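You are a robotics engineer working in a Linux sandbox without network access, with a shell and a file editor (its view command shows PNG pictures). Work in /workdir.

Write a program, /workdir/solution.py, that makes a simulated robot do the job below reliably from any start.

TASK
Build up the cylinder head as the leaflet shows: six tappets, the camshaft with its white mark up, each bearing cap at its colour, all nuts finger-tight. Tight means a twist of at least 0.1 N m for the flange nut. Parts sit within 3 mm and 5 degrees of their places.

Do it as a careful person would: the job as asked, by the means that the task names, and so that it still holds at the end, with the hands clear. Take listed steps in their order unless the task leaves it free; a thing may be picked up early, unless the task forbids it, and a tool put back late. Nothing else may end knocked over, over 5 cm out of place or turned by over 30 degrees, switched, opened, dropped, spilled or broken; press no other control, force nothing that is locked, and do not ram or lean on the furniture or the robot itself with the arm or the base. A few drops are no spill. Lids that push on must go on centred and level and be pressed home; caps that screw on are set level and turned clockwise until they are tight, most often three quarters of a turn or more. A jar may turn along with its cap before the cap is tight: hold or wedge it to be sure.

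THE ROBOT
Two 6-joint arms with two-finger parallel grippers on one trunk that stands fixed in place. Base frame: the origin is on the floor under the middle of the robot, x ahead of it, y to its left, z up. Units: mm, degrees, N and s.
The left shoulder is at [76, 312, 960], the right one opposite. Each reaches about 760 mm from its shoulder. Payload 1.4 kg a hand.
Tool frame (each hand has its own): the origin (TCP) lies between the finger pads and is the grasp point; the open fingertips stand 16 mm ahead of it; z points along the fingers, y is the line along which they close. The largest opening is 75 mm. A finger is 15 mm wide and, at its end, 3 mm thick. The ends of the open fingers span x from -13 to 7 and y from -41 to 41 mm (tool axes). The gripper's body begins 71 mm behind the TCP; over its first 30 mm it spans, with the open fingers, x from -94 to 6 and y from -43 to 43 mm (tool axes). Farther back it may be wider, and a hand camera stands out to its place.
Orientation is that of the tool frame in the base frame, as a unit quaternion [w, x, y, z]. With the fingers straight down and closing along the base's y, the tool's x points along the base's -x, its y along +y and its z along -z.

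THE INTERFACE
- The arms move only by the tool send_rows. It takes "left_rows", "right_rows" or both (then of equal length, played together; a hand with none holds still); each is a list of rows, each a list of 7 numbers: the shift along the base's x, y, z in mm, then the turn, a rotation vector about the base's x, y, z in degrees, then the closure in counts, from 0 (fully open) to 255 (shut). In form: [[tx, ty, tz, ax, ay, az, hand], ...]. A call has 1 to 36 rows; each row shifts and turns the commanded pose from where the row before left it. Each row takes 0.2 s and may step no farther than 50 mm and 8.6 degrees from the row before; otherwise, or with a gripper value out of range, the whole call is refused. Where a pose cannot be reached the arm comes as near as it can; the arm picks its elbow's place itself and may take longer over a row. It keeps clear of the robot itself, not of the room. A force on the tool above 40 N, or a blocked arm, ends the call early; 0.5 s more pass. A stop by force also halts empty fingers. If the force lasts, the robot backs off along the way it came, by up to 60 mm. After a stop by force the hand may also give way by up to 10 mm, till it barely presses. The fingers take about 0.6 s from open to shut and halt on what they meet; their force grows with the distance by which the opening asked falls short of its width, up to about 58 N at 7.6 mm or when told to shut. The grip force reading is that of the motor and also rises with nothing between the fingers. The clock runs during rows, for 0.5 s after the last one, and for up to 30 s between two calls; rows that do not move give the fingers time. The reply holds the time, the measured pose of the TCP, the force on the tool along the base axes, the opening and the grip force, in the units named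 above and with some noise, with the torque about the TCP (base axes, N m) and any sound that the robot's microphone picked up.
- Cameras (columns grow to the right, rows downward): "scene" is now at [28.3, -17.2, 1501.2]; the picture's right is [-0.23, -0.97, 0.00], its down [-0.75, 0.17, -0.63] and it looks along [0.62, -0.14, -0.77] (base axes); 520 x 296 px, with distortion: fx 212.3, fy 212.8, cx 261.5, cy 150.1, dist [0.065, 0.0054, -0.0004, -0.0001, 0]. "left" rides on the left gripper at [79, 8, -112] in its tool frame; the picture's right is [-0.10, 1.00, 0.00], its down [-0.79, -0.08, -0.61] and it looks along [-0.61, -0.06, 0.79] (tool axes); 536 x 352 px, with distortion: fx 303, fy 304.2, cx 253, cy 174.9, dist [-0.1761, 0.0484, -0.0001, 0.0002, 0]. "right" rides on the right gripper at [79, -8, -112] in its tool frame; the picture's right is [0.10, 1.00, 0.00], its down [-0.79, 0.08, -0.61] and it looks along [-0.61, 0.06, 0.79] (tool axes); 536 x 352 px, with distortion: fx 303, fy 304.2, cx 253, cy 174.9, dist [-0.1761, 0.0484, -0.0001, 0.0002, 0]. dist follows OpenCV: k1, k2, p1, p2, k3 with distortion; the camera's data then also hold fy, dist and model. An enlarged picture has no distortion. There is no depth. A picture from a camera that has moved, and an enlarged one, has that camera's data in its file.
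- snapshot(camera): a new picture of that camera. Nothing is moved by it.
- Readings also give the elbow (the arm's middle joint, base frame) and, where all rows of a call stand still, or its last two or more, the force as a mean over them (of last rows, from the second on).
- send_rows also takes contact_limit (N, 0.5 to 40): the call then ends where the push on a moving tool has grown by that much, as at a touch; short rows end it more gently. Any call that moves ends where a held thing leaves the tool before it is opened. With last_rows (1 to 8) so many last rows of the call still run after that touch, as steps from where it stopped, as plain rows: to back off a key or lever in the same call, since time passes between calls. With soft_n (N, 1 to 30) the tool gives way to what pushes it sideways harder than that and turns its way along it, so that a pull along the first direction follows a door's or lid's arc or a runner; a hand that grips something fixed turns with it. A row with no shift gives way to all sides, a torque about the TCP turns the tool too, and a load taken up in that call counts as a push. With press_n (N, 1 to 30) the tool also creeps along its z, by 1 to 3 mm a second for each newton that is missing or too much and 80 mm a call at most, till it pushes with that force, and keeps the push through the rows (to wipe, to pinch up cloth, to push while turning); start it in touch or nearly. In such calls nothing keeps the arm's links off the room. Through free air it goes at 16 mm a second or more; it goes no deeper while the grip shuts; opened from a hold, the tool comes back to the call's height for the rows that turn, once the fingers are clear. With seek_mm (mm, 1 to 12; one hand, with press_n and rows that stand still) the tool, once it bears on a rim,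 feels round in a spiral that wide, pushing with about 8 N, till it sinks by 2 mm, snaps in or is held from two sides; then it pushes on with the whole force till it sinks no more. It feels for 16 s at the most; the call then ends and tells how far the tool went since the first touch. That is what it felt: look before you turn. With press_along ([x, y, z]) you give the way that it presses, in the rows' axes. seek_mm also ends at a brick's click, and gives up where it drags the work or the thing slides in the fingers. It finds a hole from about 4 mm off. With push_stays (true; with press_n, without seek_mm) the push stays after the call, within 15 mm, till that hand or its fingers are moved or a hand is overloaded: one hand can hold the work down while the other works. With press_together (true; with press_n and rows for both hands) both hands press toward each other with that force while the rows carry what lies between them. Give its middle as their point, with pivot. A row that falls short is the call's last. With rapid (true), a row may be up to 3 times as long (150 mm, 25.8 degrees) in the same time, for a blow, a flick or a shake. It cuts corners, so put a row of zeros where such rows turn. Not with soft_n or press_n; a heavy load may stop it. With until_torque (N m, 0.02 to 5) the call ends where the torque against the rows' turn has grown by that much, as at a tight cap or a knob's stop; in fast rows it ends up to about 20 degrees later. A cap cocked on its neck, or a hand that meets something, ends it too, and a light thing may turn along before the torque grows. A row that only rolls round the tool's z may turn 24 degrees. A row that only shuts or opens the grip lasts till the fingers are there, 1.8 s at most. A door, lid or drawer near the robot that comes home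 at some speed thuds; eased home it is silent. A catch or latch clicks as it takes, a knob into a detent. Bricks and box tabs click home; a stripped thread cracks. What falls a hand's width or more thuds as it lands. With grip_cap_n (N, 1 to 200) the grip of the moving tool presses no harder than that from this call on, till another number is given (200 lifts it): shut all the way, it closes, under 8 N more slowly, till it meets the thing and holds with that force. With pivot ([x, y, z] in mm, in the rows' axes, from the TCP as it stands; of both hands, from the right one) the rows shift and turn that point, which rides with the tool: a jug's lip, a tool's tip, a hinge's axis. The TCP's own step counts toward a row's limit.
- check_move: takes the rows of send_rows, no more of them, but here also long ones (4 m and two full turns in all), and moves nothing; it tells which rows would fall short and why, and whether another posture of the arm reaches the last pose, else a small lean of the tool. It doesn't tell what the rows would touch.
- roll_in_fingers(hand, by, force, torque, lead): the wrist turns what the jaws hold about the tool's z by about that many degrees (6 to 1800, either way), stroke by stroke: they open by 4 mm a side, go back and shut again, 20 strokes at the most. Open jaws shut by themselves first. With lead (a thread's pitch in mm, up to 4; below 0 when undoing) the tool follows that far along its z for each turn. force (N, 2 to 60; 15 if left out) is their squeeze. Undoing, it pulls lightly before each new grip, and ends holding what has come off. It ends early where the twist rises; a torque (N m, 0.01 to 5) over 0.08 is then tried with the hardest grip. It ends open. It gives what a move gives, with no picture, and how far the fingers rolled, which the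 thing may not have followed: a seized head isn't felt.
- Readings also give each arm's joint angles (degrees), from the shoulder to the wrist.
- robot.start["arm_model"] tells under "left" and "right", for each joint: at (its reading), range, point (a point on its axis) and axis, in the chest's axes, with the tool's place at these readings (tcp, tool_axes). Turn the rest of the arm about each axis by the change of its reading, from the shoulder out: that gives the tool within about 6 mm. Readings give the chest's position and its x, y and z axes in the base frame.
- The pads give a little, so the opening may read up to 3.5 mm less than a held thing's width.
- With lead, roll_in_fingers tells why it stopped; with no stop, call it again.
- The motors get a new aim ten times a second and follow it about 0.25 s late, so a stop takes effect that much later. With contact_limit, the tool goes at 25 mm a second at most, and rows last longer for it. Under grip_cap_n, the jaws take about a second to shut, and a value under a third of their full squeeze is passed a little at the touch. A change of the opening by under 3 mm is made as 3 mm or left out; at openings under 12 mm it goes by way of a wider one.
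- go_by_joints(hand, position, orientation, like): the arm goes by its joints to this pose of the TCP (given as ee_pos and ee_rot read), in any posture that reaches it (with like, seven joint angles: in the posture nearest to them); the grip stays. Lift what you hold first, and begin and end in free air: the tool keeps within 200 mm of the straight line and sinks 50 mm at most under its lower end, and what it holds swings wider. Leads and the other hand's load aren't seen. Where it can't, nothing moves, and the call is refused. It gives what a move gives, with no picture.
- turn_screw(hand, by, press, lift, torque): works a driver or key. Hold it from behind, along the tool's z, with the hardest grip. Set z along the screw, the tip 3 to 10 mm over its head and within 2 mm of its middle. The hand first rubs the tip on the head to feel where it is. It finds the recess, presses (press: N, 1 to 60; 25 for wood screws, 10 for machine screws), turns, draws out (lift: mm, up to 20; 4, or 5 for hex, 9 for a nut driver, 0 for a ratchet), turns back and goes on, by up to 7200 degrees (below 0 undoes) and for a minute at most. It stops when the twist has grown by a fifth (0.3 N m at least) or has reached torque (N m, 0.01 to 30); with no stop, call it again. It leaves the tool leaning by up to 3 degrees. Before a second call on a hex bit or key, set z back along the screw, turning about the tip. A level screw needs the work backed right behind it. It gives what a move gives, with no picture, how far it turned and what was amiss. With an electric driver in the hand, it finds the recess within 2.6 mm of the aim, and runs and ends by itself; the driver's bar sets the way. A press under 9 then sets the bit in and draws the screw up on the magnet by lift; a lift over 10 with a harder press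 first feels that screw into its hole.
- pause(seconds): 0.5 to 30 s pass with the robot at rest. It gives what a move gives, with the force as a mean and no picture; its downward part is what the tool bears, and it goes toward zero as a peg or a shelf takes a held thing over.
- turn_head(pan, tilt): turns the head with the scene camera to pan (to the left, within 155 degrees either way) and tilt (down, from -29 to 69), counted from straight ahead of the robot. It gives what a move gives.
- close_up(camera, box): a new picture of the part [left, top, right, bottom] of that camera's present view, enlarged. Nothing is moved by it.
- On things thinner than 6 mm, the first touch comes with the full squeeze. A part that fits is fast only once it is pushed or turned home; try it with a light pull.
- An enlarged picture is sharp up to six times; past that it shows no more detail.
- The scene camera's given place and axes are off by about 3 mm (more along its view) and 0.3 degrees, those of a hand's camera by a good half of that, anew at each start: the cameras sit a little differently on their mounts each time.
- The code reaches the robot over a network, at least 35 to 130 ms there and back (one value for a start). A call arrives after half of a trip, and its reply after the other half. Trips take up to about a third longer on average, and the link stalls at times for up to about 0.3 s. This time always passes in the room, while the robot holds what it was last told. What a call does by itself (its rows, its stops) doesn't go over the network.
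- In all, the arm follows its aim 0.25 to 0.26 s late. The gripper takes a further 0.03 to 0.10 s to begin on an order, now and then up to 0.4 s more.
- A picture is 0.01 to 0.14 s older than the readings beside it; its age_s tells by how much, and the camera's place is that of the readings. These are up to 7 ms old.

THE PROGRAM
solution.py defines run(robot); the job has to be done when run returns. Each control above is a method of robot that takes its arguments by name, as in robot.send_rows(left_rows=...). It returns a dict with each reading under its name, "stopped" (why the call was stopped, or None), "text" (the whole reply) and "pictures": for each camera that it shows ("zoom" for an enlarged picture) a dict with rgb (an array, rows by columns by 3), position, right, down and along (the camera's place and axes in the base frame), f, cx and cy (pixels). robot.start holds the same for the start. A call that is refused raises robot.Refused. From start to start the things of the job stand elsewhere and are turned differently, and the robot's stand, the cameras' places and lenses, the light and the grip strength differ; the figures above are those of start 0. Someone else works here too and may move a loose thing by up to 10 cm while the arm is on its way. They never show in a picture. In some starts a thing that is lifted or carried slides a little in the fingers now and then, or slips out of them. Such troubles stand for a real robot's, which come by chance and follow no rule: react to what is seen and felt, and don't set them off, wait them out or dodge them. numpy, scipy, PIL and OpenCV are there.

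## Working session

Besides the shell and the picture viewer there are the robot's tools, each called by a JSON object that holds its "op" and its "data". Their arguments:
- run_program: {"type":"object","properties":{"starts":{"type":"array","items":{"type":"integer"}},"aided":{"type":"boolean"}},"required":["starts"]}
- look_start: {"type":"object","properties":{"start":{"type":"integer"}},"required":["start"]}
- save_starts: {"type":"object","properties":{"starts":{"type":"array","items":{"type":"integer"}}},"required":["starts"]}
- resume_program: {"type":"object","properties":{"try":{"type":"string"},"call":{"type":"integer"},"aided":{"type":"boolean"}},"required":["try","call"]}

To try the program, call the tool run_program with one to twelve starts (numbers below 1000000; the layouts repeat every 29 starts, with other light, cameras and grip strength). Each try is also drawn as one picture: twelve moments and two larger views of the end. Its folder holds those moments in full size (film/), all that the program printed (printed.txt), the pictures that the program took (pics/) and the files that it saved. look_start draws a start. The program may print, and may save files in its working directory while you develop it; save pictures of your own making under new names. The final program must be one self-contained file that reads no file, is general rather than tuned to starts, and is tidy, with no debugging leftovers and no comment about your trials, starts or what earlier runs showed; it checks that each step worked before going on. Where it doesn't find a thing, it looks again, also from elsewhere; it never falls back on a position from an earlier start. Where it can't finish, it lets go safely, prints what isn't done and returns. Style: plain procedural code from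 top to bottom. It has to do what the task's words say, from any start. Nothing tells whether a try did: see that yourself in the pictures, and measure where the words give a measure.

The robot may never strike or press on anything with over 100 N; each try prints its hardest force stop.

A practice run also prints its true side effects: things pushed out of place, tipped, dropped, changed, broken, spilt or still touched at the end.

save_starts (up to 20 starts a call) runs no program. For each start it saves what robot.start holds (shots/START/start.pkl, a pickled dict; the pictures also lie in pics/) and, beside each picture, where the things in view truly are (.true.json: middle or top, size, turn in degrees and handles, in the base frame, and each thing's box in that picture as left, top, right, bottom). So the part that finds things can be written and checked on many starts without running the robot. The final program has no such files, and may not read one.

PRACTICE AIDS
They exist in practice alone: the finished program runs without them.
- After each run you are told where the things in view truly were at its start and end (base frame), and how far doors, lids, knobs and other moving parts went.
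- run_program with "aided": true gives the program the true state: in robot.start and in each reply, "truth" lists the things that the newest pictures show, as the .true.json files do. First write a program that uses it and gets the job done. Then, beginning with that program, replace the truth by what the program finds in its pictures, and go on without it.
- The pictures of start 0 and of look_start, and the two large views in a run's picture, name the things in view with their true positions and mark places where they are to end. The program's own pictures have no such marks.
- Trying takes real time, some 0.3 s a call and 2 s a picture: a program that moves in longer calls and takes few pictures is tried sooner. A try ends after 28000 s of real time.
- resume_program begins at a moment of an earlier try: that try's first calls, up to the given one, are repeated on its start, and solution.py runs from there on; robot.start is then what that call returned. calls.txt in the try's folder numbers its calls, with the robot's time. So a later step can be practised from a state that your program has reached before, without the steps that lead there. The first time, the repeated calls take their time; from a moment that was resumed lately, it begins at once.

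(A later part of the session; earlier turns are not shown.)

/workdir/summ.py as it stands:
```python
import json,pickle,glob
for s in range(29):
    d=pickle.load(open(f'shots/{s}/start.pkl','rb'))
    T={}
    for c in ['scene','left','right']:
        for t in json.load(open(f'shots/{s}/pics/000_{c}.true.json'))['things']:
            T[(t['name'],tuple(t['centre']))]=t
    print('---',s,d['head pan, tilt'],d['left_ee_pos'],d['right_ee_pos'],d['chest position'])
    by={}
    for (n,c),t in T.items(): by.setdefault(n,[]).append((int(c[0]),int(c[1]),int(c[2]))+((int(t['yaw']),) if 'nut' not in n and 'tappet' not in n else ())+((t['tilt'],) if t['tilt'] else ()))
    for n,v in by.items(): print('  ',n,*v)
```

View /workdir/runs/004_start0/film.png

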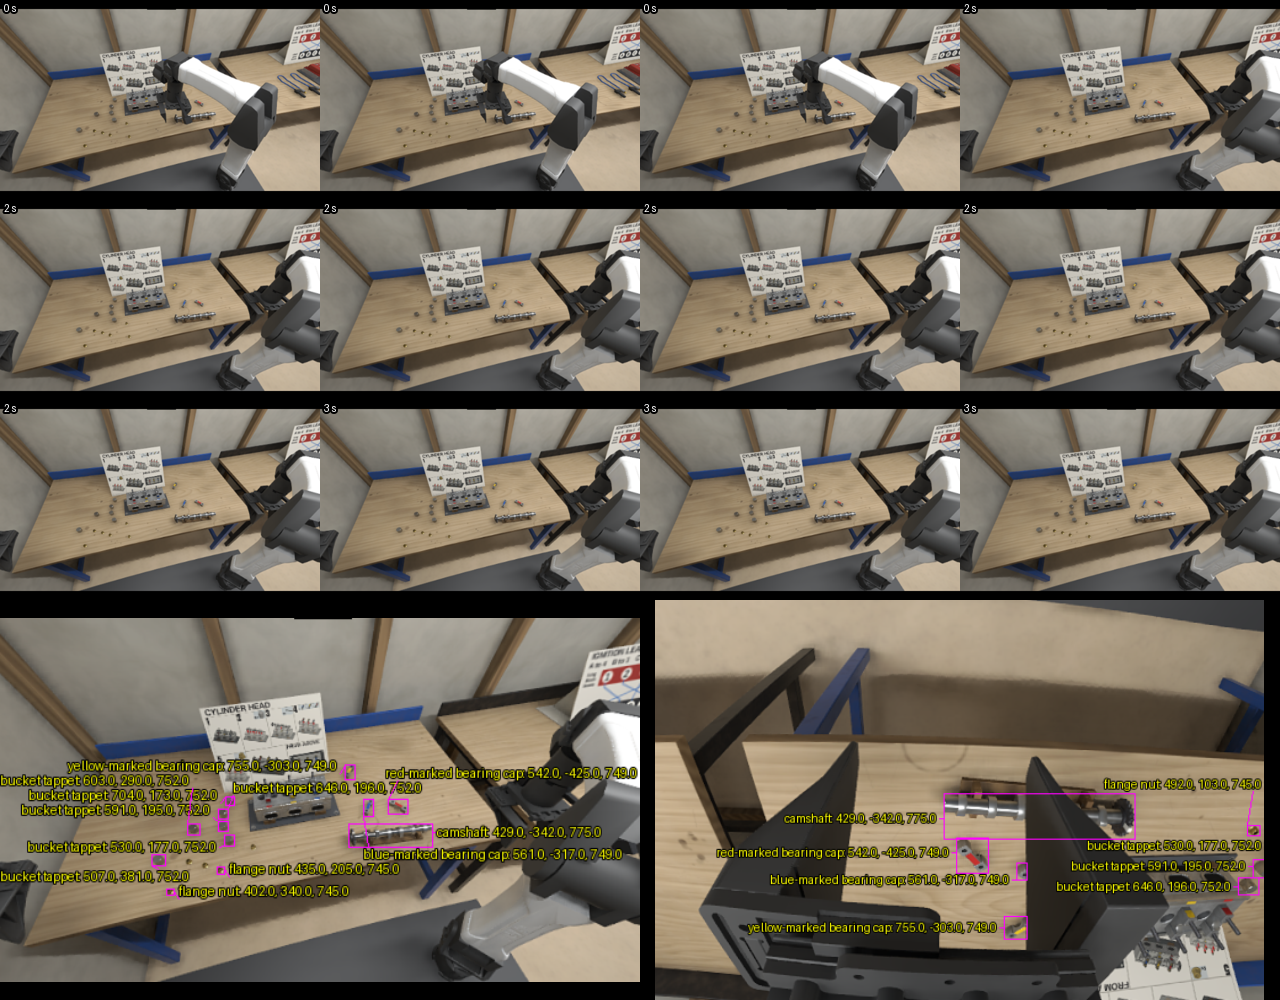

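```bash
cd /workdir; mkdir -p tmp; cat > mont.py <<'E'
import sys,cv2,numpy as np
def mont(files,out,cols=2,scale=1.0,label=True):
    ims=[]
    for f in files:
        im=cv2.imread(f) if isinstance(f,str) else f
        if scale!=1: im=cv2.resize(im,None,fx=scale,fy=scale,interpolation=cv2.INTER_CUBIC if scale>1 else cv2.INTER_AREA)
        if label and isinstance(f,str): cv2.putText(im,'/'.join(f.split('/')[-3::2])[:-4],(3,12),0,0.4,(0,255,255),1)
        ims.append(im)
    h=max(i.shape[0] for i in ims); w=max(i.shape[1] for i in ims)
    rows=(len(ims)+cols-1)//cols
    M=np.zeros((rows*h,cols*w,3),np.uint8)
    for k,i in enumerate(ims): M[k//cols*h:k//cols*h+i.shape[0],k%cols*w:k%cols*w+i.shape[1]]=i
    cv2.imwrite(out,M)
if __name__=='__main__':
    mont(sys.argv[4:],sys.argv[1],int(sys.argv[2]),float(sys.argv[3]))
E
python3 mont.py tmp/a.png 2 1.5 runs/004_start0/pics/00[3-8]_zoom.png; python3 mont.py tmp/b.png 2 1.5 runs/004_start0/pics/009_zoom.png runs/004_start0/pics/010_zoom.png
```

```text
(no output)
```

View /workdir/tmp/a.png

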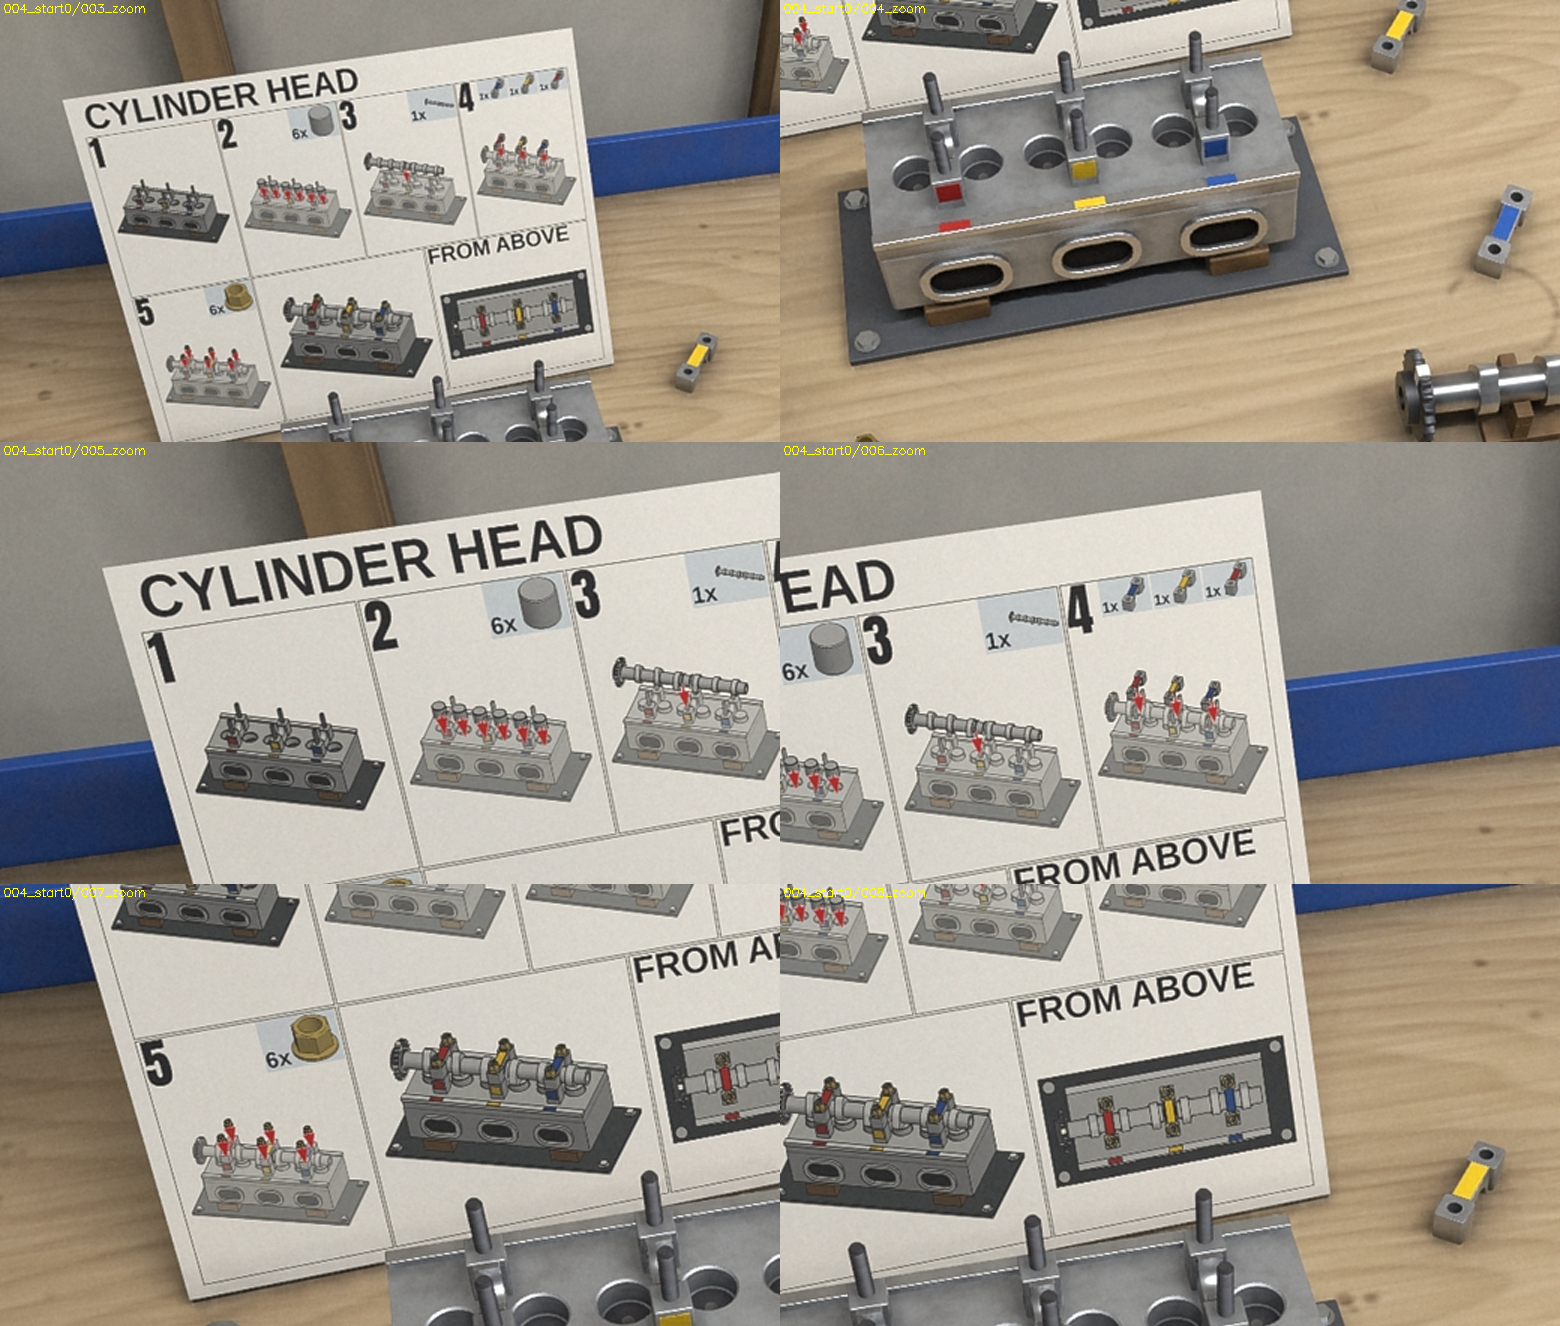

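View /workdir/tmp/b.png

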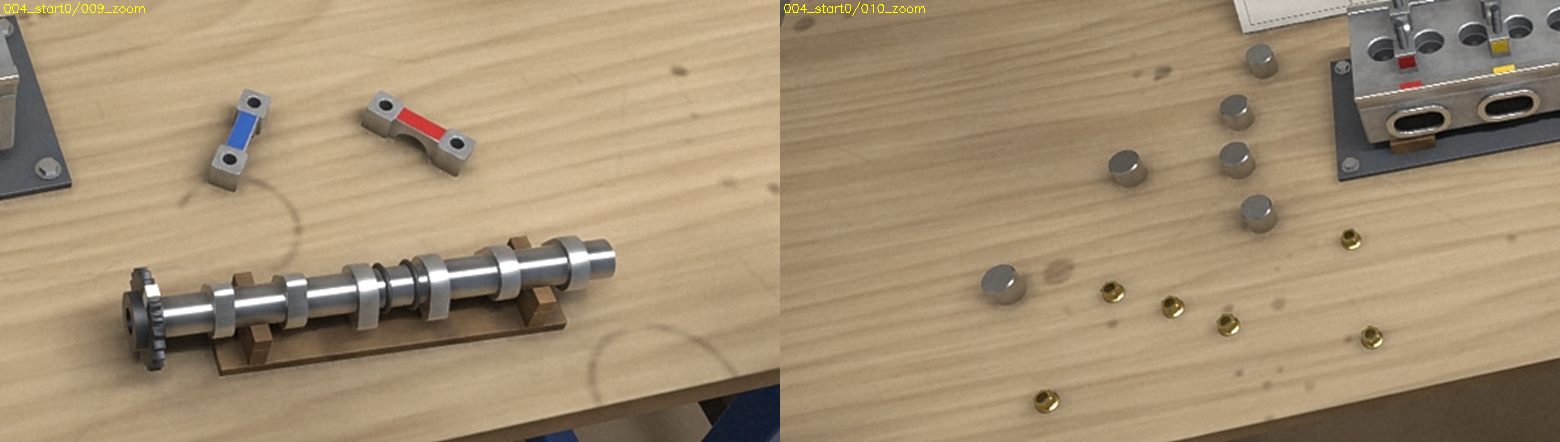

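```bash
cd /workdir; python3 mont.py tmp/a.png 3 1 shots/{0..14}/pics/000_scene.png; python3 mont.py tmp/b.png 3 1 shots/{15..28}/pics/000_scene.png; python3 summ.py | tail -n +121
```

```text
--- 17 [-16.8, 61.7] [297.6, 145.5, 1022.6] [294.1, -165.7, 1026.2] [-0.0, -0.1, 959.9]
   bucket tappet (528, 119, 752) (562, 213, 752) (501, 177, 752) (657, 109, 752) (637, 183, 752) (680, 241, 752)
   camshaft (335, -310, 775, -87)
   red-marked bearing cap (448, -415, 749, 66)
   yellow-marked bearing cap (367, -497, 749, 71)
   blue-marked bearing cap (529, -301, 749, 139)
   flange nut (411, 21, 745) (324, 109, 745) (318, 267, 745) (422, 112, 745) (370, 140, 745) (280, 122, 745)
--- 18 [3.6, 55.5] [229.2, 498.8, 1018.7] [397.5, -300.1, 883.2] [-0.0, 0.1, 960.1]
   bucket tappet (543, 214, 752) (438, 318, 752) (419, 391, 752) (615, 228, 752) (536, 324, 752) (627, 352, 752)
   camshaft (332, -279, 775, -84)
   red-marked bearing cap (575, -310, 749, -14)
   yellow-marked bearing cap (431, -288, 749, 72)
   blue-marked bearing cap (570, -176, 749, 123)
   flange nut (300, 45, 745) (343, 145, 745) (268, 239, 745) (296, 122, 745) (323, 242, 745) (370, 366, 745)
--- 19 [-11.7, 59.2] [288.9, 167.4, 1021.6] [257.3, -89.9, 1021.2] [0.0, -0.1, 959.8]
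   bucket tappet (667, 122, 752) (398, 323, 752) (500, 282, 752) (549, 246, 752) (594, 192, 752) (676, 277, 752)
   camshaft (322, -293, 775, -88)
   red-marked bearing cap (476, -372, 749, 179)
   yellow-marked bearing cap (633, -425, 749, 157)
   blue-marked bearing cap (664, -228, 749, -179)
   flange nut (299, 0, 745) (459, 227, 745) (310, 186, 745) (508, 187, 745) (412, 110, 745) (375, 217, 745)
--- 20 [-10.3, 64.4] [265.6, 62.0, 1021.6] [281.7, -181.2, 1021.4] [-0.0, 0.0, 960.1]
   bucket tappet (312, 22, 752) (515, 145, 752) (371, 288, 752) (535, -66, 752) (556, 244, 752) (506, 256, 752)
   camshaft (234, -358, 775, -105)
   red-marked bearing cap (473, -354, 749, -125)
   yellow-marked bearing cap (482, -434, 749, -63)
   blue-marked bearing cap (345, -336, 749, 0)
   flange nut (303, 142, 745) (281, 82, 745) (258, 303, 745) (223, 10, 745) (232, 118, 745) (386, 220, 745)
--- 21 [6.7, 59.3] [202.2, 520.7, 1018.9] [397.6, -303.6, 883.4] [0.0, -0.0, 960.1]
   bucket tappet (389, 284, 752) (458, 321, 752) (521, 374, 752) (603, 323, 752) (661, 427, 752)
   camshaft (349, -201, 775, -87)
   red-marked bearing cap (731, -112, 749, 65)
   yellow-marked bearing cap (482, -188, 749, 12)
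   blue-marked bearing cap (555, -148, 749, 172)
   flange nut (331, 153, 745) (294, 332, 745) (400, 419, 745) (373, 226, 745) (595, 389, 745) (501, 470, 745)
   camshaft cradle (350, -214, 757, -87)
--- 22 [10.8, 62.3] [230.3, 491.2, 1020.2] [264.2, -62.1, 1023.8] [-0.0, -0.1, 960.1]
   bucket tappet (451, 192, 752) (436, 248, 752) (466, 326, 752) (545, 206, 752) (549, 270, 752) (593, 354, 752)
   camshaft (360, -175, 775, -99)
   red-marked bearing cap (610, -351, 749, -35)
   yellow-marked bearing cap (503, -317, 749, -4)
   blue-marked bearing cap (726, -232, 749, 20)
   flange nut (324, 144, 745) (320, 255, 745) (339, 327, 745) (298, 36, 745) (496, 244, 745) (338, 215, 745)
--- 23 [1.4, 58.3] [294.5, 152.9, 1022.2] [299.9, -143.3, 1021.0] [-0.0, -0.3, 960.0]
   bucket tappet (491, 103, 752) (554, 166, 752) (493, 173, 752) (687, 114, 752) (629, 87, 752) (491, 345, 752)
   camshaft (370, -245, 775, -65)
   red-marked bearing cap (591, -399, 749, 80)
   yellow-marked bearing cap (502, -409, 749, -163)
   blue-marked bearing cap (589, -335, 749, -79)
   flange nut (367, 108, 745) (308, 244, 745) (472, 219, 745) (338, 57, 745) (357, 166, 745) (416, 254, 745)
--- 24 [-5.0, 62.4] [315.1, 237.8, 1021.5] [260.8, -73.2, 1021.3] [-0.0, -0.0, 960.0]
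   bucket tappet (356, 98, 752) (403, 263, 752) (472, 296, 752) (468, 238, 752) (663, 241, 752) (593, 281, 752)
   camshaft (275, -346, 775, -87)
   red-marked bearing cap (343, -344, 749, -9)
   yellow-marked bearing cap (472, -474, 749, 69)
   blue-marked bearing cap (324, -166, 749, -74)
   flange nut (256, 134, 745) (297, 114, 745) (391, 405, 745) (366, 141, 745) (350, 212, 745) (541, 244, 745)
--- 25 [5.1, 61.7] [235.1, 493.7, 1020.8] [398.2, -300.6, 883.4] [0.1, 0.1, 960.0]
   bucket tappet (353, 49, 752) (509, 265, 752) (590, 378, 752) (507, 211, 752) (544, 154, 752) (696, 300, 752)
   camshaft (347, -179, 775, -69)
   red-marked bearing cap (485, -277, 749, 172)
   yellow-marked bearing cap (493, -362, 749, 143)
   blue-marked bearing cap (587, -254, 749, -33)
   flange nut (275, 89, 745) (304, 196, 745) (344, 383, 745) (430, 204, 745) (310, 134, 745) (361, 322, 745)
--- 26 [-9.0, 58.6] [258.5, 467.2, 1019.1] [261.1, -77.6, 1021.4] [0.0, -0.0, 960.1]
   bucket tappet (501, 84, 752) (624, 77, 752) (512, 225, 752) (612, 147, 752) (588, 225, 752) (525, 364, 752)
   camshaft (311, -356, 775, -95)
   red-marked bearing cap (505, -337, 749, -10)
   yellow-marked bearing cap (519, -470, 749, -133)
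   blue-marked bearing cap (626, -318, 749, -86)
   flange nut (428, 134, 745) (336, 117, 745) (427, 379, 745) (353, -10, 745) (402, 172, 745) (320, 244, 745)
--- 27 [12.1, 62.1] [307.7, 245.1, 1021.1] [396.8, -303.1, 883.2] [0.1, 0.1, 960.1]
   bucket tappet (401, 236, 752) (625, 258, 752) (394, 321, 752) (513, 288, 752) (548, 345, 752) (489, 419, 752)
   camshaft (336, -234, 775, -103)
   red-marked bearing cap (562, -260, 749, -31)
   yellow-marked bearing cap (560, -401, 749, 4)
   blue-marked bearing cap (575, -182, 749, 128)
   flange nut (300, 21, 745) (349, 272, 745) (287, 307, 745) (358, 72, 745) (325, 164, 745) (454, 314, 745)
--- 28 [-21.9, 62.0] [307.0, 302.0, 1018.6] [288.4, -167.8, 1021.5] [-0.0, -0.0, 960.0]
   bucket tappet (337, -48, 752) (449, 96, 752) (533, 155, 752) (547, 45, 752) (540, 220, 752)
   camshaft (285, -327, 775, -102)
   red-marked bearing cap (542, -496, 749, 11)
   yellow-marked bearing cap (389, -418, 749, 160)
   blue-marked bearing cap (482, -414, 749, -89)
   flange nut (276, -33, 745) (241, 57, 745) (465, 188, 745) (355, 13, 745) (394, 52, 745) (395, 152, 745)
   camshaft cradle (282, -340, 757, -102)
```

View /workdir/tmp/a.png

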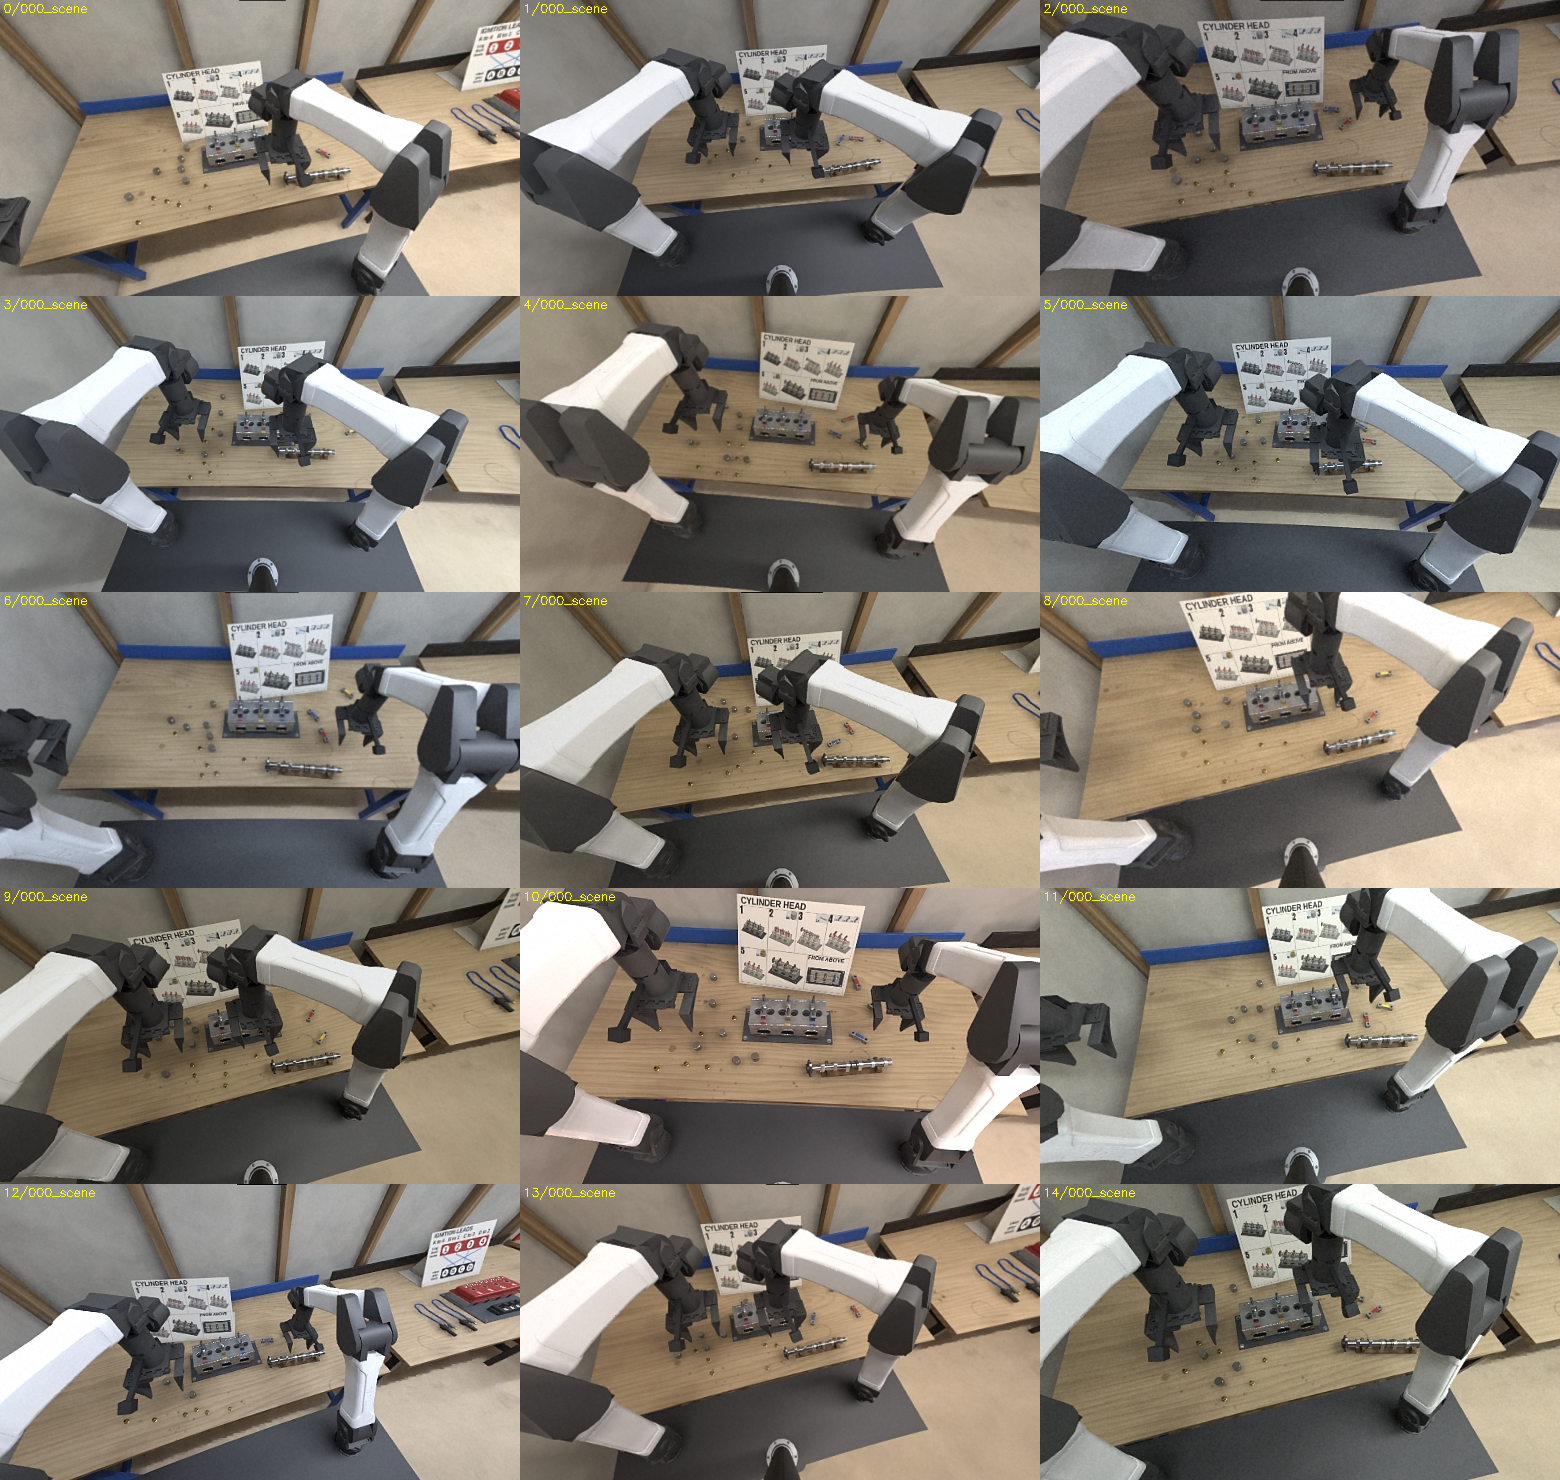

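View /workdir/tmp/b.png

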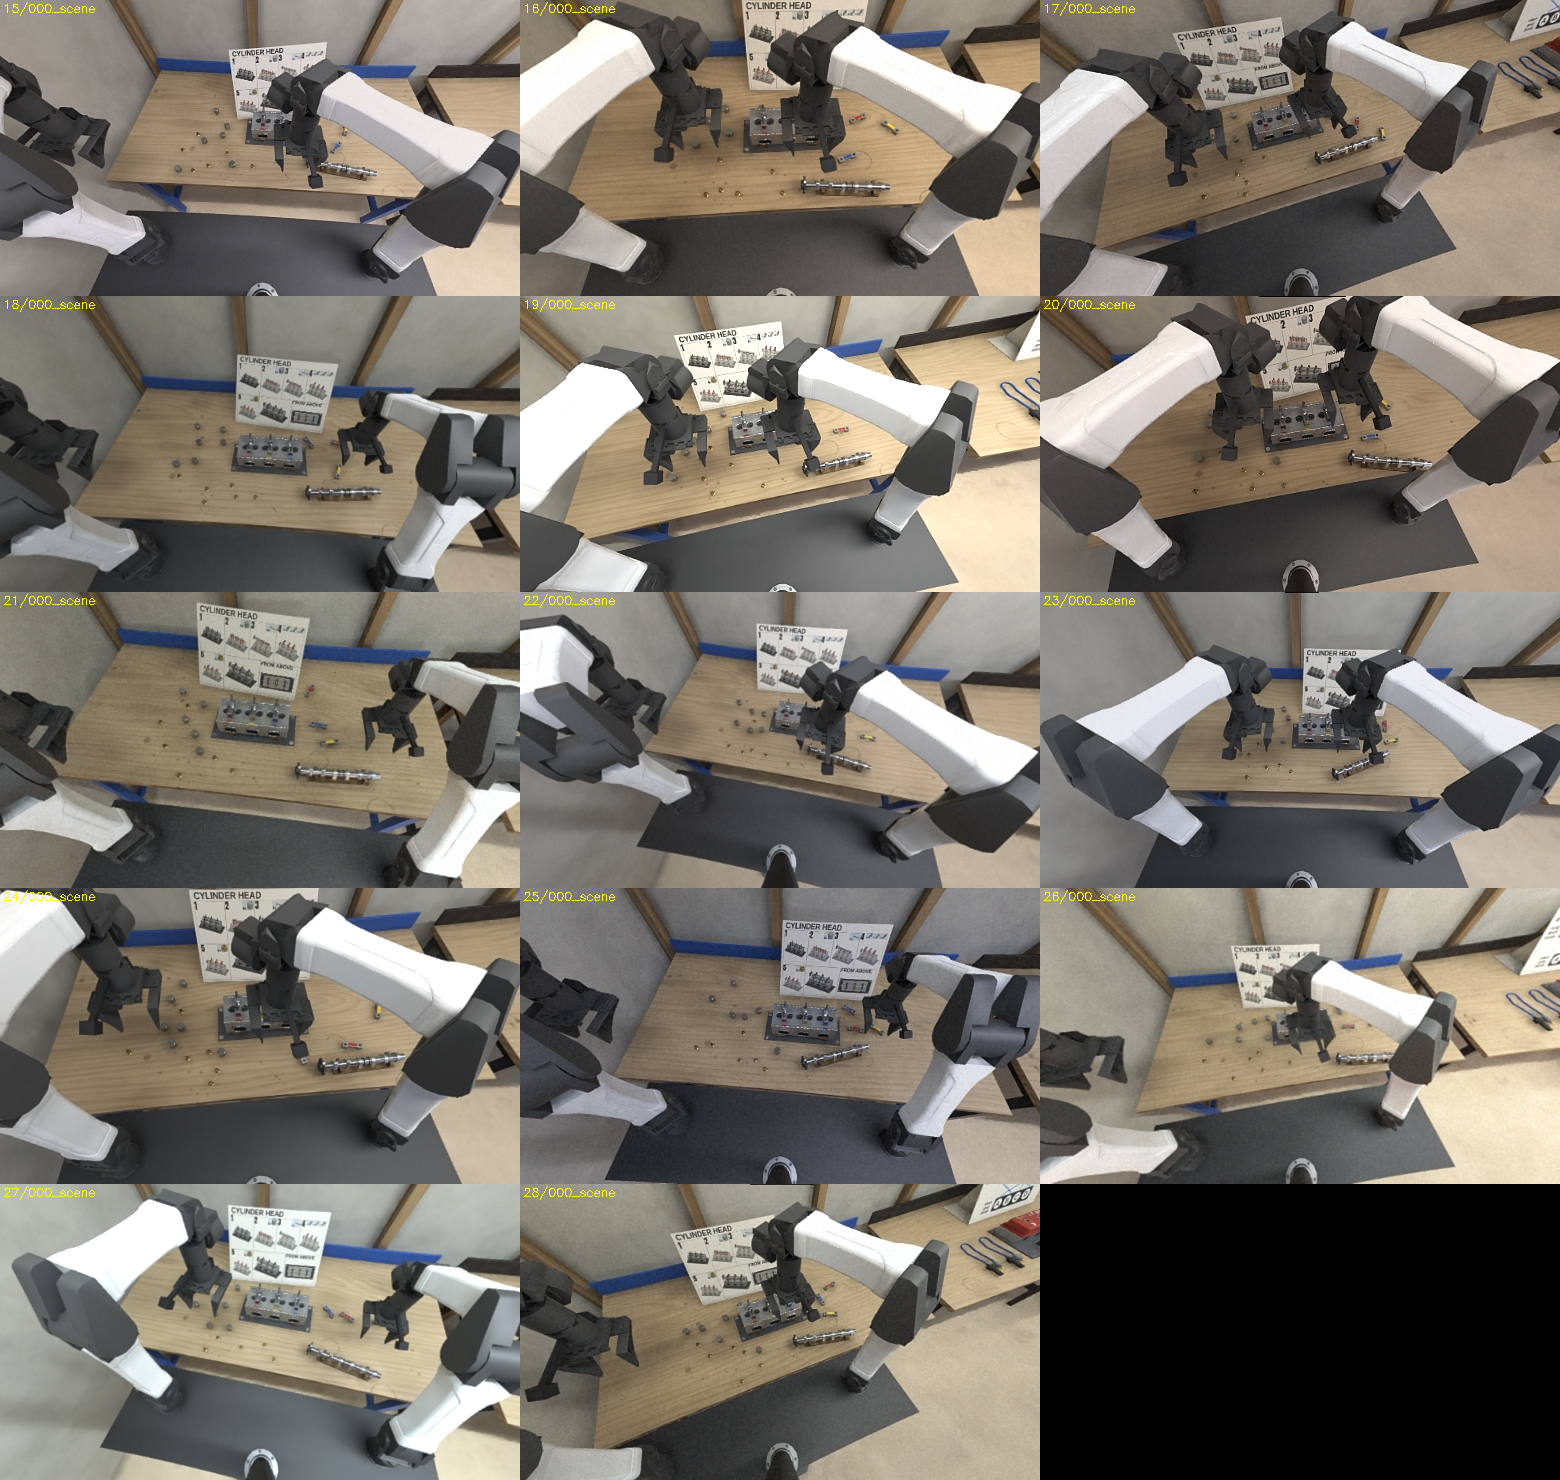

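```bash
cd /workdir
cat > devlib.py <<'E'
import json,cv2,numpy as np
def load(path):
    d=json.load(open(path[:-4]+'.json')); d['rgb']=cv2.imread(path)[:,:,::-1].copy()
    for k in ('position','right','down','along'): d[k]=np.array(d[k],float)
    return d
def Rof(p): return np.stack([p['right'],p['down'],p['along']],1)
def ray(p,u,v):
    x=np.array([(u-p['cx'])/p['f'],(v-p['cy'])/p.get('fy',p['f'])])
    if 'dist' in p:
        K=np.array([[p['f'],0,p['cx']],[0,p['fy'],p['cy']],[0,0,1]])
        x=cv2.undistortPoints(np.array([[[u,v]]],float),K,np.array(p['dist'],float))[0,0]
    return Rof(p)@np.array([x[0],x[1],1])
def atz(p,u,v,z):
    d=ray(p,u,v); return p['position']+d*(z-p['position'][2])/d[2]
E
python3 - <<'E'
from devlib import *
p=load('runs/004_start0/pics/004_zoom.png')
f=lambda u,v,z: atz(p,(u-780)/1.5,v/1.5,z).round(1)
print('plate',f(850,362,744),f(1348,270,744),f(838,190,744),f(1298,117,744))
for z in (800,810,820):
  print(z,'bores',[f(u,v,z)[:2] for u,v in [(914,173),(981,162),(1046,152),(1110,141),(1173,131),(1236,120)]])
  print(f(874,247,z),f(1298,171,z),f(862,118,z),f(1262,56,z))
p=load('runs/004_start0/pics/003_zoom.png')
print('leaflet',atz(p,612/1.5,364/1.5,740))
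E
python3 - <<'E'
import json,glob
S=set()
for f in glob.glob('/workdir/shots/*/pics/*.true.json'):
    for t in json.load(open(f))['things']: S.add((t['name'],tuple(t['size']),tuple(t['foot_top_z']),t['tilt'],tuple(sorted(k for k in t if k!='box'))))
for s in sorted(S): print(s)
import pickle
for s in range(0,29,3):
    d=pickle.load(open(f'/workdir/shots/{s}/start.pkl','rb'))
    print(s,[(c,p['f'],p['cx'],p['cy'],p['rgb'].shape[:2],p['dist'][0]) for c,p in d['pictures'].items()])
E
```

```text
plate [565.5 111.  744. ] [ 564.4 -208.4  744. ] [708.  111.1 744. ] [ 702.8 -210.1  744. ]
800 bores [array([661.1,  53.8]), array([660.8,  11.3]), array([659.8, -30.4]), array([659.9, -72.1]), array([ 659.3, -113.5]), array([ 659.5, -155.6])]
[606.8  82.6 800. ] [ 607.7 -184.3  800. ] [716.6  83.1 800. ] [ 713.2 -185.9  800. ]
810 bores [array([652.1,  52.8]), array([651.7,  10.9]), array([650.8, -30.2]), array([650.9, -71.3]), array([ 650.3, -112.1]), array([ 650.5, -153.6])]
[598.6  81.2 810. ] [ 599.4 -181.9  810. ] [706.8  81.7 810. ] [ 703.5 -183.5  810. ]
820 bores [array([643.1,  51.8]), array([642.7,  10.5]), array([641.8, -30. ]), array([641.9, -70.5]), array([ 641.3, -110.7]), array([ 641.5, -151.7])]
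[590.3  79.7 820. ] [ 591.1 -179.5  820. ] [697.   80.2 820. ] [ 693.7 -181.1  820. ]
leaflet [ 788.23346121 -225.59046817  740.        ]
('blue-marked bearing cap', (18.0, 66.0, 18.0), (740.0, 758.0), 0, ('centre', 'foot_top_z', 'name', 'size', 'tilt', 'yaw'))
('bucket tappet', (26.0, 26.0, 24.0), (740.0, 764.0), 0, ('centre', 'foot_top_z', 'name', 'size', 'tilt', 'yaw'))
('camshaft', (271.0, 55.0, 55.0), (747.0, 803.0), 0, ('centre', 'foot_top_z', 'name', 'size', 'tilt', 'yaw'))
('camshaft cradle', (200.0, 44.0, 34.0), (740.0, 774.0), 0, ('centre', 'foot_top_z', 'name', 'size', 'tilt', 'yaw'))
('flange nut', (17.0, 17.0, 11.0), (740.0, 751.0), 0, ('centre', 'foot_top_z', 'name', 'size', 'tilt', 'yaw'))
('red-marked bearing cap', (18.0, 66.0, 18.0), (740.0, 758.0), 0, ('centre', 'foot_top_z', 'name', 'size', 'tilt', 'yaw'))
('yellow-marked bearing cap', (18.0, 66.0, 18.0), (740.0, 758.0), 0, ('centre', 'foot_top_z', 'name', 'size', 'tilt', 'yaw'))
0 [('scene', 212.3, 261.5, 150.1, (296, 520), np.float64(0.065)), ('right', 303.0, 253.0, 174.9, (352, 536), np.float64(-0.1761)), ('left', 303.0, 253.0, 174.9, (352, 536), np.float64(-0.1761))]
3 [('scene', 172.0, 261.5, 150.1, (296, 520), np.float64(0.065)), ('right', 303.0, 253.0, 174.9, (352, 536), np.float64(-0.1761)), ('left', 303.0, 253.0, 174.9, (352, 536), np.float64(-0.1761))]
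6 [('scene', 216.6, 261.5, 150.1, (296, 520), np.float64(0.065)), ('right', 303.0, 253.0, 174.9, (352, 536), np.float64(-0.1761)), ('left', 303.0, 253.0, 174.9, (352, 536), np.float64(-0.1761))]
9 [('scene', 197.1, 261.5, 150.1, (296, 520), np.float64(0.065)), ('right', 303.0, 253.0, 174.9, (352, 536), np.float64(-0.1761)), ('left', 303.0, 253.0, 174.9, (352, 536), np.float64(-0.1761))]
12 [('scene', 185.0, 261.5, 150.1, (296, 520), np.float64(0.065)), ('right', 303.0, 253.0, 174.9, (352, 536), np.float64(-0.1761)), ('left', 303.0, 253.0, 174.9, (352, 536), np.float64(-0.1761))]
15 [('scene', 192.4, 261.5, 150.1, (296, 520), np.float64(0.065)), ('right', 303.0, 253.0, 174.9, (352, 536), np.float64(-0.1761)), ('left', 303.0, 253.0, 174.9, (352, 536), np.float64(-0.1761))]
18 [('scene', 198.9, 261.5, 150.1, (296, 520), np.float64(0.065)), ('right', 303.0, 253.0, 174.9, (352, 536), np.float64(-0.1761)), ('left', 303.0, 253.0, 174.9, (352, 536), np.float64(-0.1761))]
21 [('scene', 228.9, 261.5, 150.1, (296, 520), np.float64(0.065)), ('right', 303.0, 253.0, 174.9, (352, 536), np.float64(-0.1761)), ('left', 303.0, 253.0, 174.9, (352, 536), np.float64(-0.1761))]
24 [('scene', 237.7, 261.5, 150.1, (296, 520), np.float64(0.065)), ('right', 303.0, 253.0, 174.9, (352, 536), np.float64(-0.1761)), ('left', 303.0, 253.0, 174.9, (352, 536), np.float64(-0.1761))]
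27 [('scene', 195.7, 261.5, 150.1, (296, 520), np.float64(0.065)), ('right', 303.0, 253.0, 174.9, (352, 536), np.float64(-0.1761)), ('left', 303.0, 253.0, 174.9, (352, 536), np.float64(-0.1761))]
```

```bash
cd /workdir; cat > kin.py <<'E'
import numpy as np,pickle
from scipy.spatial.transform import Rotation as Rot
def fk(m,q,all=False):
    R=np.eye(3); t=np.zeros(3); pts=[];axs=[]
    for a,p,q0,qi in zip(m['axis'],m['point'],m['at'],q):
        a=np.array(a);p=np.array(p)
        pts.append(R@p+t); axs.append(R@a)
        if not a.any(): continue
        r=Rot.from_rotvec(a/np.linalg.norm(a)*np.radians(qi-q0)).as_matrix()
        t=t+R@(p-r@p); R=R@r
    P=R@np.array(m['tcp'])+t+[0,0,960]; RR=R@np.array(m['tool_axes']).T
    return (P,RR,np.array(pts)+[0,0,960],np.array(axs)) if all else (P,RR)
def quat(q): return Rot.from_quat([q[1],q[2],q[3],q[0]]).as_matrix()
E
python3 - <<'E'
from kin import *
np.set_printoptions(precision=2,suppress=True,linewidth=150)
D=[pickle.load(open(f'shots/{s}/start.pkl','rb')) for s in range(29)]
for h in ('left','right'):
    m=D[0]['arm_model'][h]
    P,R,pts,axs=fk(m,[0,0,0,0,0,90,0],True); print(h,P,R,pts,axs,sep='\n')
    P,R,pts,axs=fk(m,[0,0,0,90,90,90,0],True); print(h,P,R,pts,sep='\n')
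    for d in D[:8]:
        P,R=fk(m,d[h+'_joint angles']); print(P-d[h+'_ee_pos'],np.degrees(Rot.from_matrix(R.T@quat(d[h+'_ee_rot'])).as_rotvec()),d[h+'_joint angles'])
E
```

```text
left
[  64.06  299.95 1709.28]
[[ 1. -0.  0.]
 [ 0.  1. -0.]
 [-0.  0.  1.]]
[[  60.    300.    919.1 ]
 [  80.01  299.94  960.  ]
 [  80.01  299.94  960.  ]
 [  80.02  299.99 1223.95]
 [  20.01  299.92 1468.96]
 [ -19.49  299.94 1542.93]
 [  19.99  300.   1578.27]]
[[ 0.  0. -1.]
 [ 0.  1.  0.]
 [ 0.  0.  0.]
 [ 0.  1.  0.]
 [ 0.  1.  0.]
 [-1.  0.  0.]
 [-0.  0. -1.]]
left
[ 280.98  299.95 1043.64]
[[-1.  0. -0.]
 [ 0.  1. -0.]
 [ 0. -0. -1.]]
[[  60.    300.    919.1 ]
 [  80.01  299.94  960.  ]
 [  80.01  299.94  960.  ]
 [  80.02  299.99 1223.95]
 [ 325.03  299.92 1283.96]
 [ 364.53  299.94 1209.99]
 [ 325.05  300.   1174.66]]
[ 0.12  0.05 -0.05] [-0.03 -0.04  0.01] [-35.6, 4.9, 0.0, 91.1, 83.9, 90.6, -34.9]
[ 0.2   0.03 -0.27] [-0.05 -0.03 -0.02] [27.9, 10.8, 0.0, 83.3, 85.9, 90.2, 27.2]
[ 0.19 -0.33  0.06] [-0.04  0.05 -0.08] [23.7, 3.6, 0.0, 91.0, 84.9, 89.3, 23.4]
[-0.27 -0.21 -0.07] [-0.07 -0.08 -0.06] [12.5, 9.0, 0.0, 85.3, 85.6, 90.3, 12.1]
[0.26 0.2  0.06] [-0.02  0.04  0.15] [5.1, 9.2, 0.0, 85.2, 85.5, 90.8, 4.8]
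[-0.04 -0.1   0.09] [ 0.03  0.01 -0.06] [9.4, 4.8, 0.0, 90.1, 84.9, 90.3, 9.0]
[-0.04  0.16 -0.23] [0.07 0.02 0.02] [-41.8, 4.8, 0.0, 90.8, 84.2, 90.7, -41.2]
[-0.35  0.63 -0.06] [0.03 0.01 0.03] [27.3, 10.1, 0.0, 83.9, 85.9, 90.6, 27.1]
right
[  63.95 -299.99 1709.31]
[[ 1. -0. -0.]
 [ 0.  1.  0.]
 [ 0. -0.  1.]]
[[  60.   -300.    919.1 ]
 [  80.01 -300.    960.  ]
 [  80.01 -300.    960.  ]
 [  79.94 -299.98 1223.97]
 [  19.95 -299.95 1469.01]
 [ -19.61 -300.03 1542.99]
 [  19.92 -300.04 1578.31]]
[[ 0.  0.  1.]
 [-0.  1.  0.]
 [ 0.  0.  0.]
 [-0.  1.  0.]
 [-0.  1. -0.]
 [ 1.  0.  0.]
 [-0.  0.  1.]]
right
[ 280.97 -299.98 1043.67]
[[-1.  0.  0.]
 [ 0.  1.  0.]
 [-0.  0. -1.]]
[[  60.   -300.    919.1 ]
 [  80.01 -300.    960.  ]
 [  80.01 -300.    960.  ]
 [  79.94 -299.98 1223.97]
 [ 324.97 -299.93 1283.97]
 [ 364.53 -300.01 1209.99]
 [ 325.   -300.02 1174.67]]
[ 0.17 -0.    0.05] [0.05 0.13 0.03] [29.0, 12.7, 0.0, 81.0, 86.3, 89.3, 28.4]
[ 0.18  0.34 -0.1 ] [0.06 0.   0.02] [40.6, 10.2, 0.0, 84.2, 85.7, 89.4, 40.0]
[-0.12  0.12  0.23] [-0.07 -0.   -0.05] [-0.2, 26.7, 0.0, 93.7, 59.5, 89.5, -0.5]
[-0.12  0.4  -0.31] [-0.04 -0.03 -0.  ] [42.6, 14.5, 0.0, 78.7, 86.0, 89.4, 41.8]
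[ 0.4   0.08 -0.19] [-0.03 -0.   -0.05] [-0.3, 26.9, 0.0, 93.5, 59.5, 89.8, -0.6]
[ 0.22 -0.16  0.12] [-0.01  0.06  0.01] [43.0, 15.4, 0.0, 77.6, 87.0, 89.4, 42.3]
[-0.11 -0.28  0.21] [ 0.    0.01 -0.  ] [0.2, 26.9, 0.0, 93.5, 59.6, 90.8, -0.6]
[-0.23  0.17  0.08] [ 0.01 -0.03 -0.  ] [41.2, 11.3, 0.0, 82.7, 86.0, 90.3, 40.4]
```

```bash
cd /workdir; cat > solution.py <<'E'
import numpy as np, os
def proj(p,X):
    d=np.array(X,float)-p['position']; x=d@p['right']/(d@p['along']); y=d@p['down']/(d@p['along'])
    r=x*x+y*y; k=1+p['dist'][0]*r+p['dist'][1]*r*r
    return p['cx']+p['f']*x*k, p['cy']+p['fy']*y*k, d@p['along']
def run(robot):
    s=robot.start
    print(os.getcwd(), os.listdir('.'))
    rows={}
    for h,sg in (('left',1),('right',-1)):
        p=np.array(s[h+'_ee_pos']); g=np.array([230,500*sg,1020])
        rows[h+'_rows']=[list((g-p)/12)+[0,0,0,0]]*12
    r=robot.send_rows(**rows)
    r=robot.turn_head(pan=0,tilt=57)
    p=robot.snapshot(camera='scene')['pictures']['scene']
    def zoom(X,w):
        u,v,d=proj(p,X); a=w/2*p['f']/d; b=a*296/520
        robot.close_up(camera='scene',box=[int(u-a),int(v-b),int(u+a),int(v+b)])
    zoom([540,-20,800],620)
    for X in ([640,230,740],[360,230,740],[640,-300,740],[360,-300,740]): zoom(X,640)
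E
```

```text
(no output)
```

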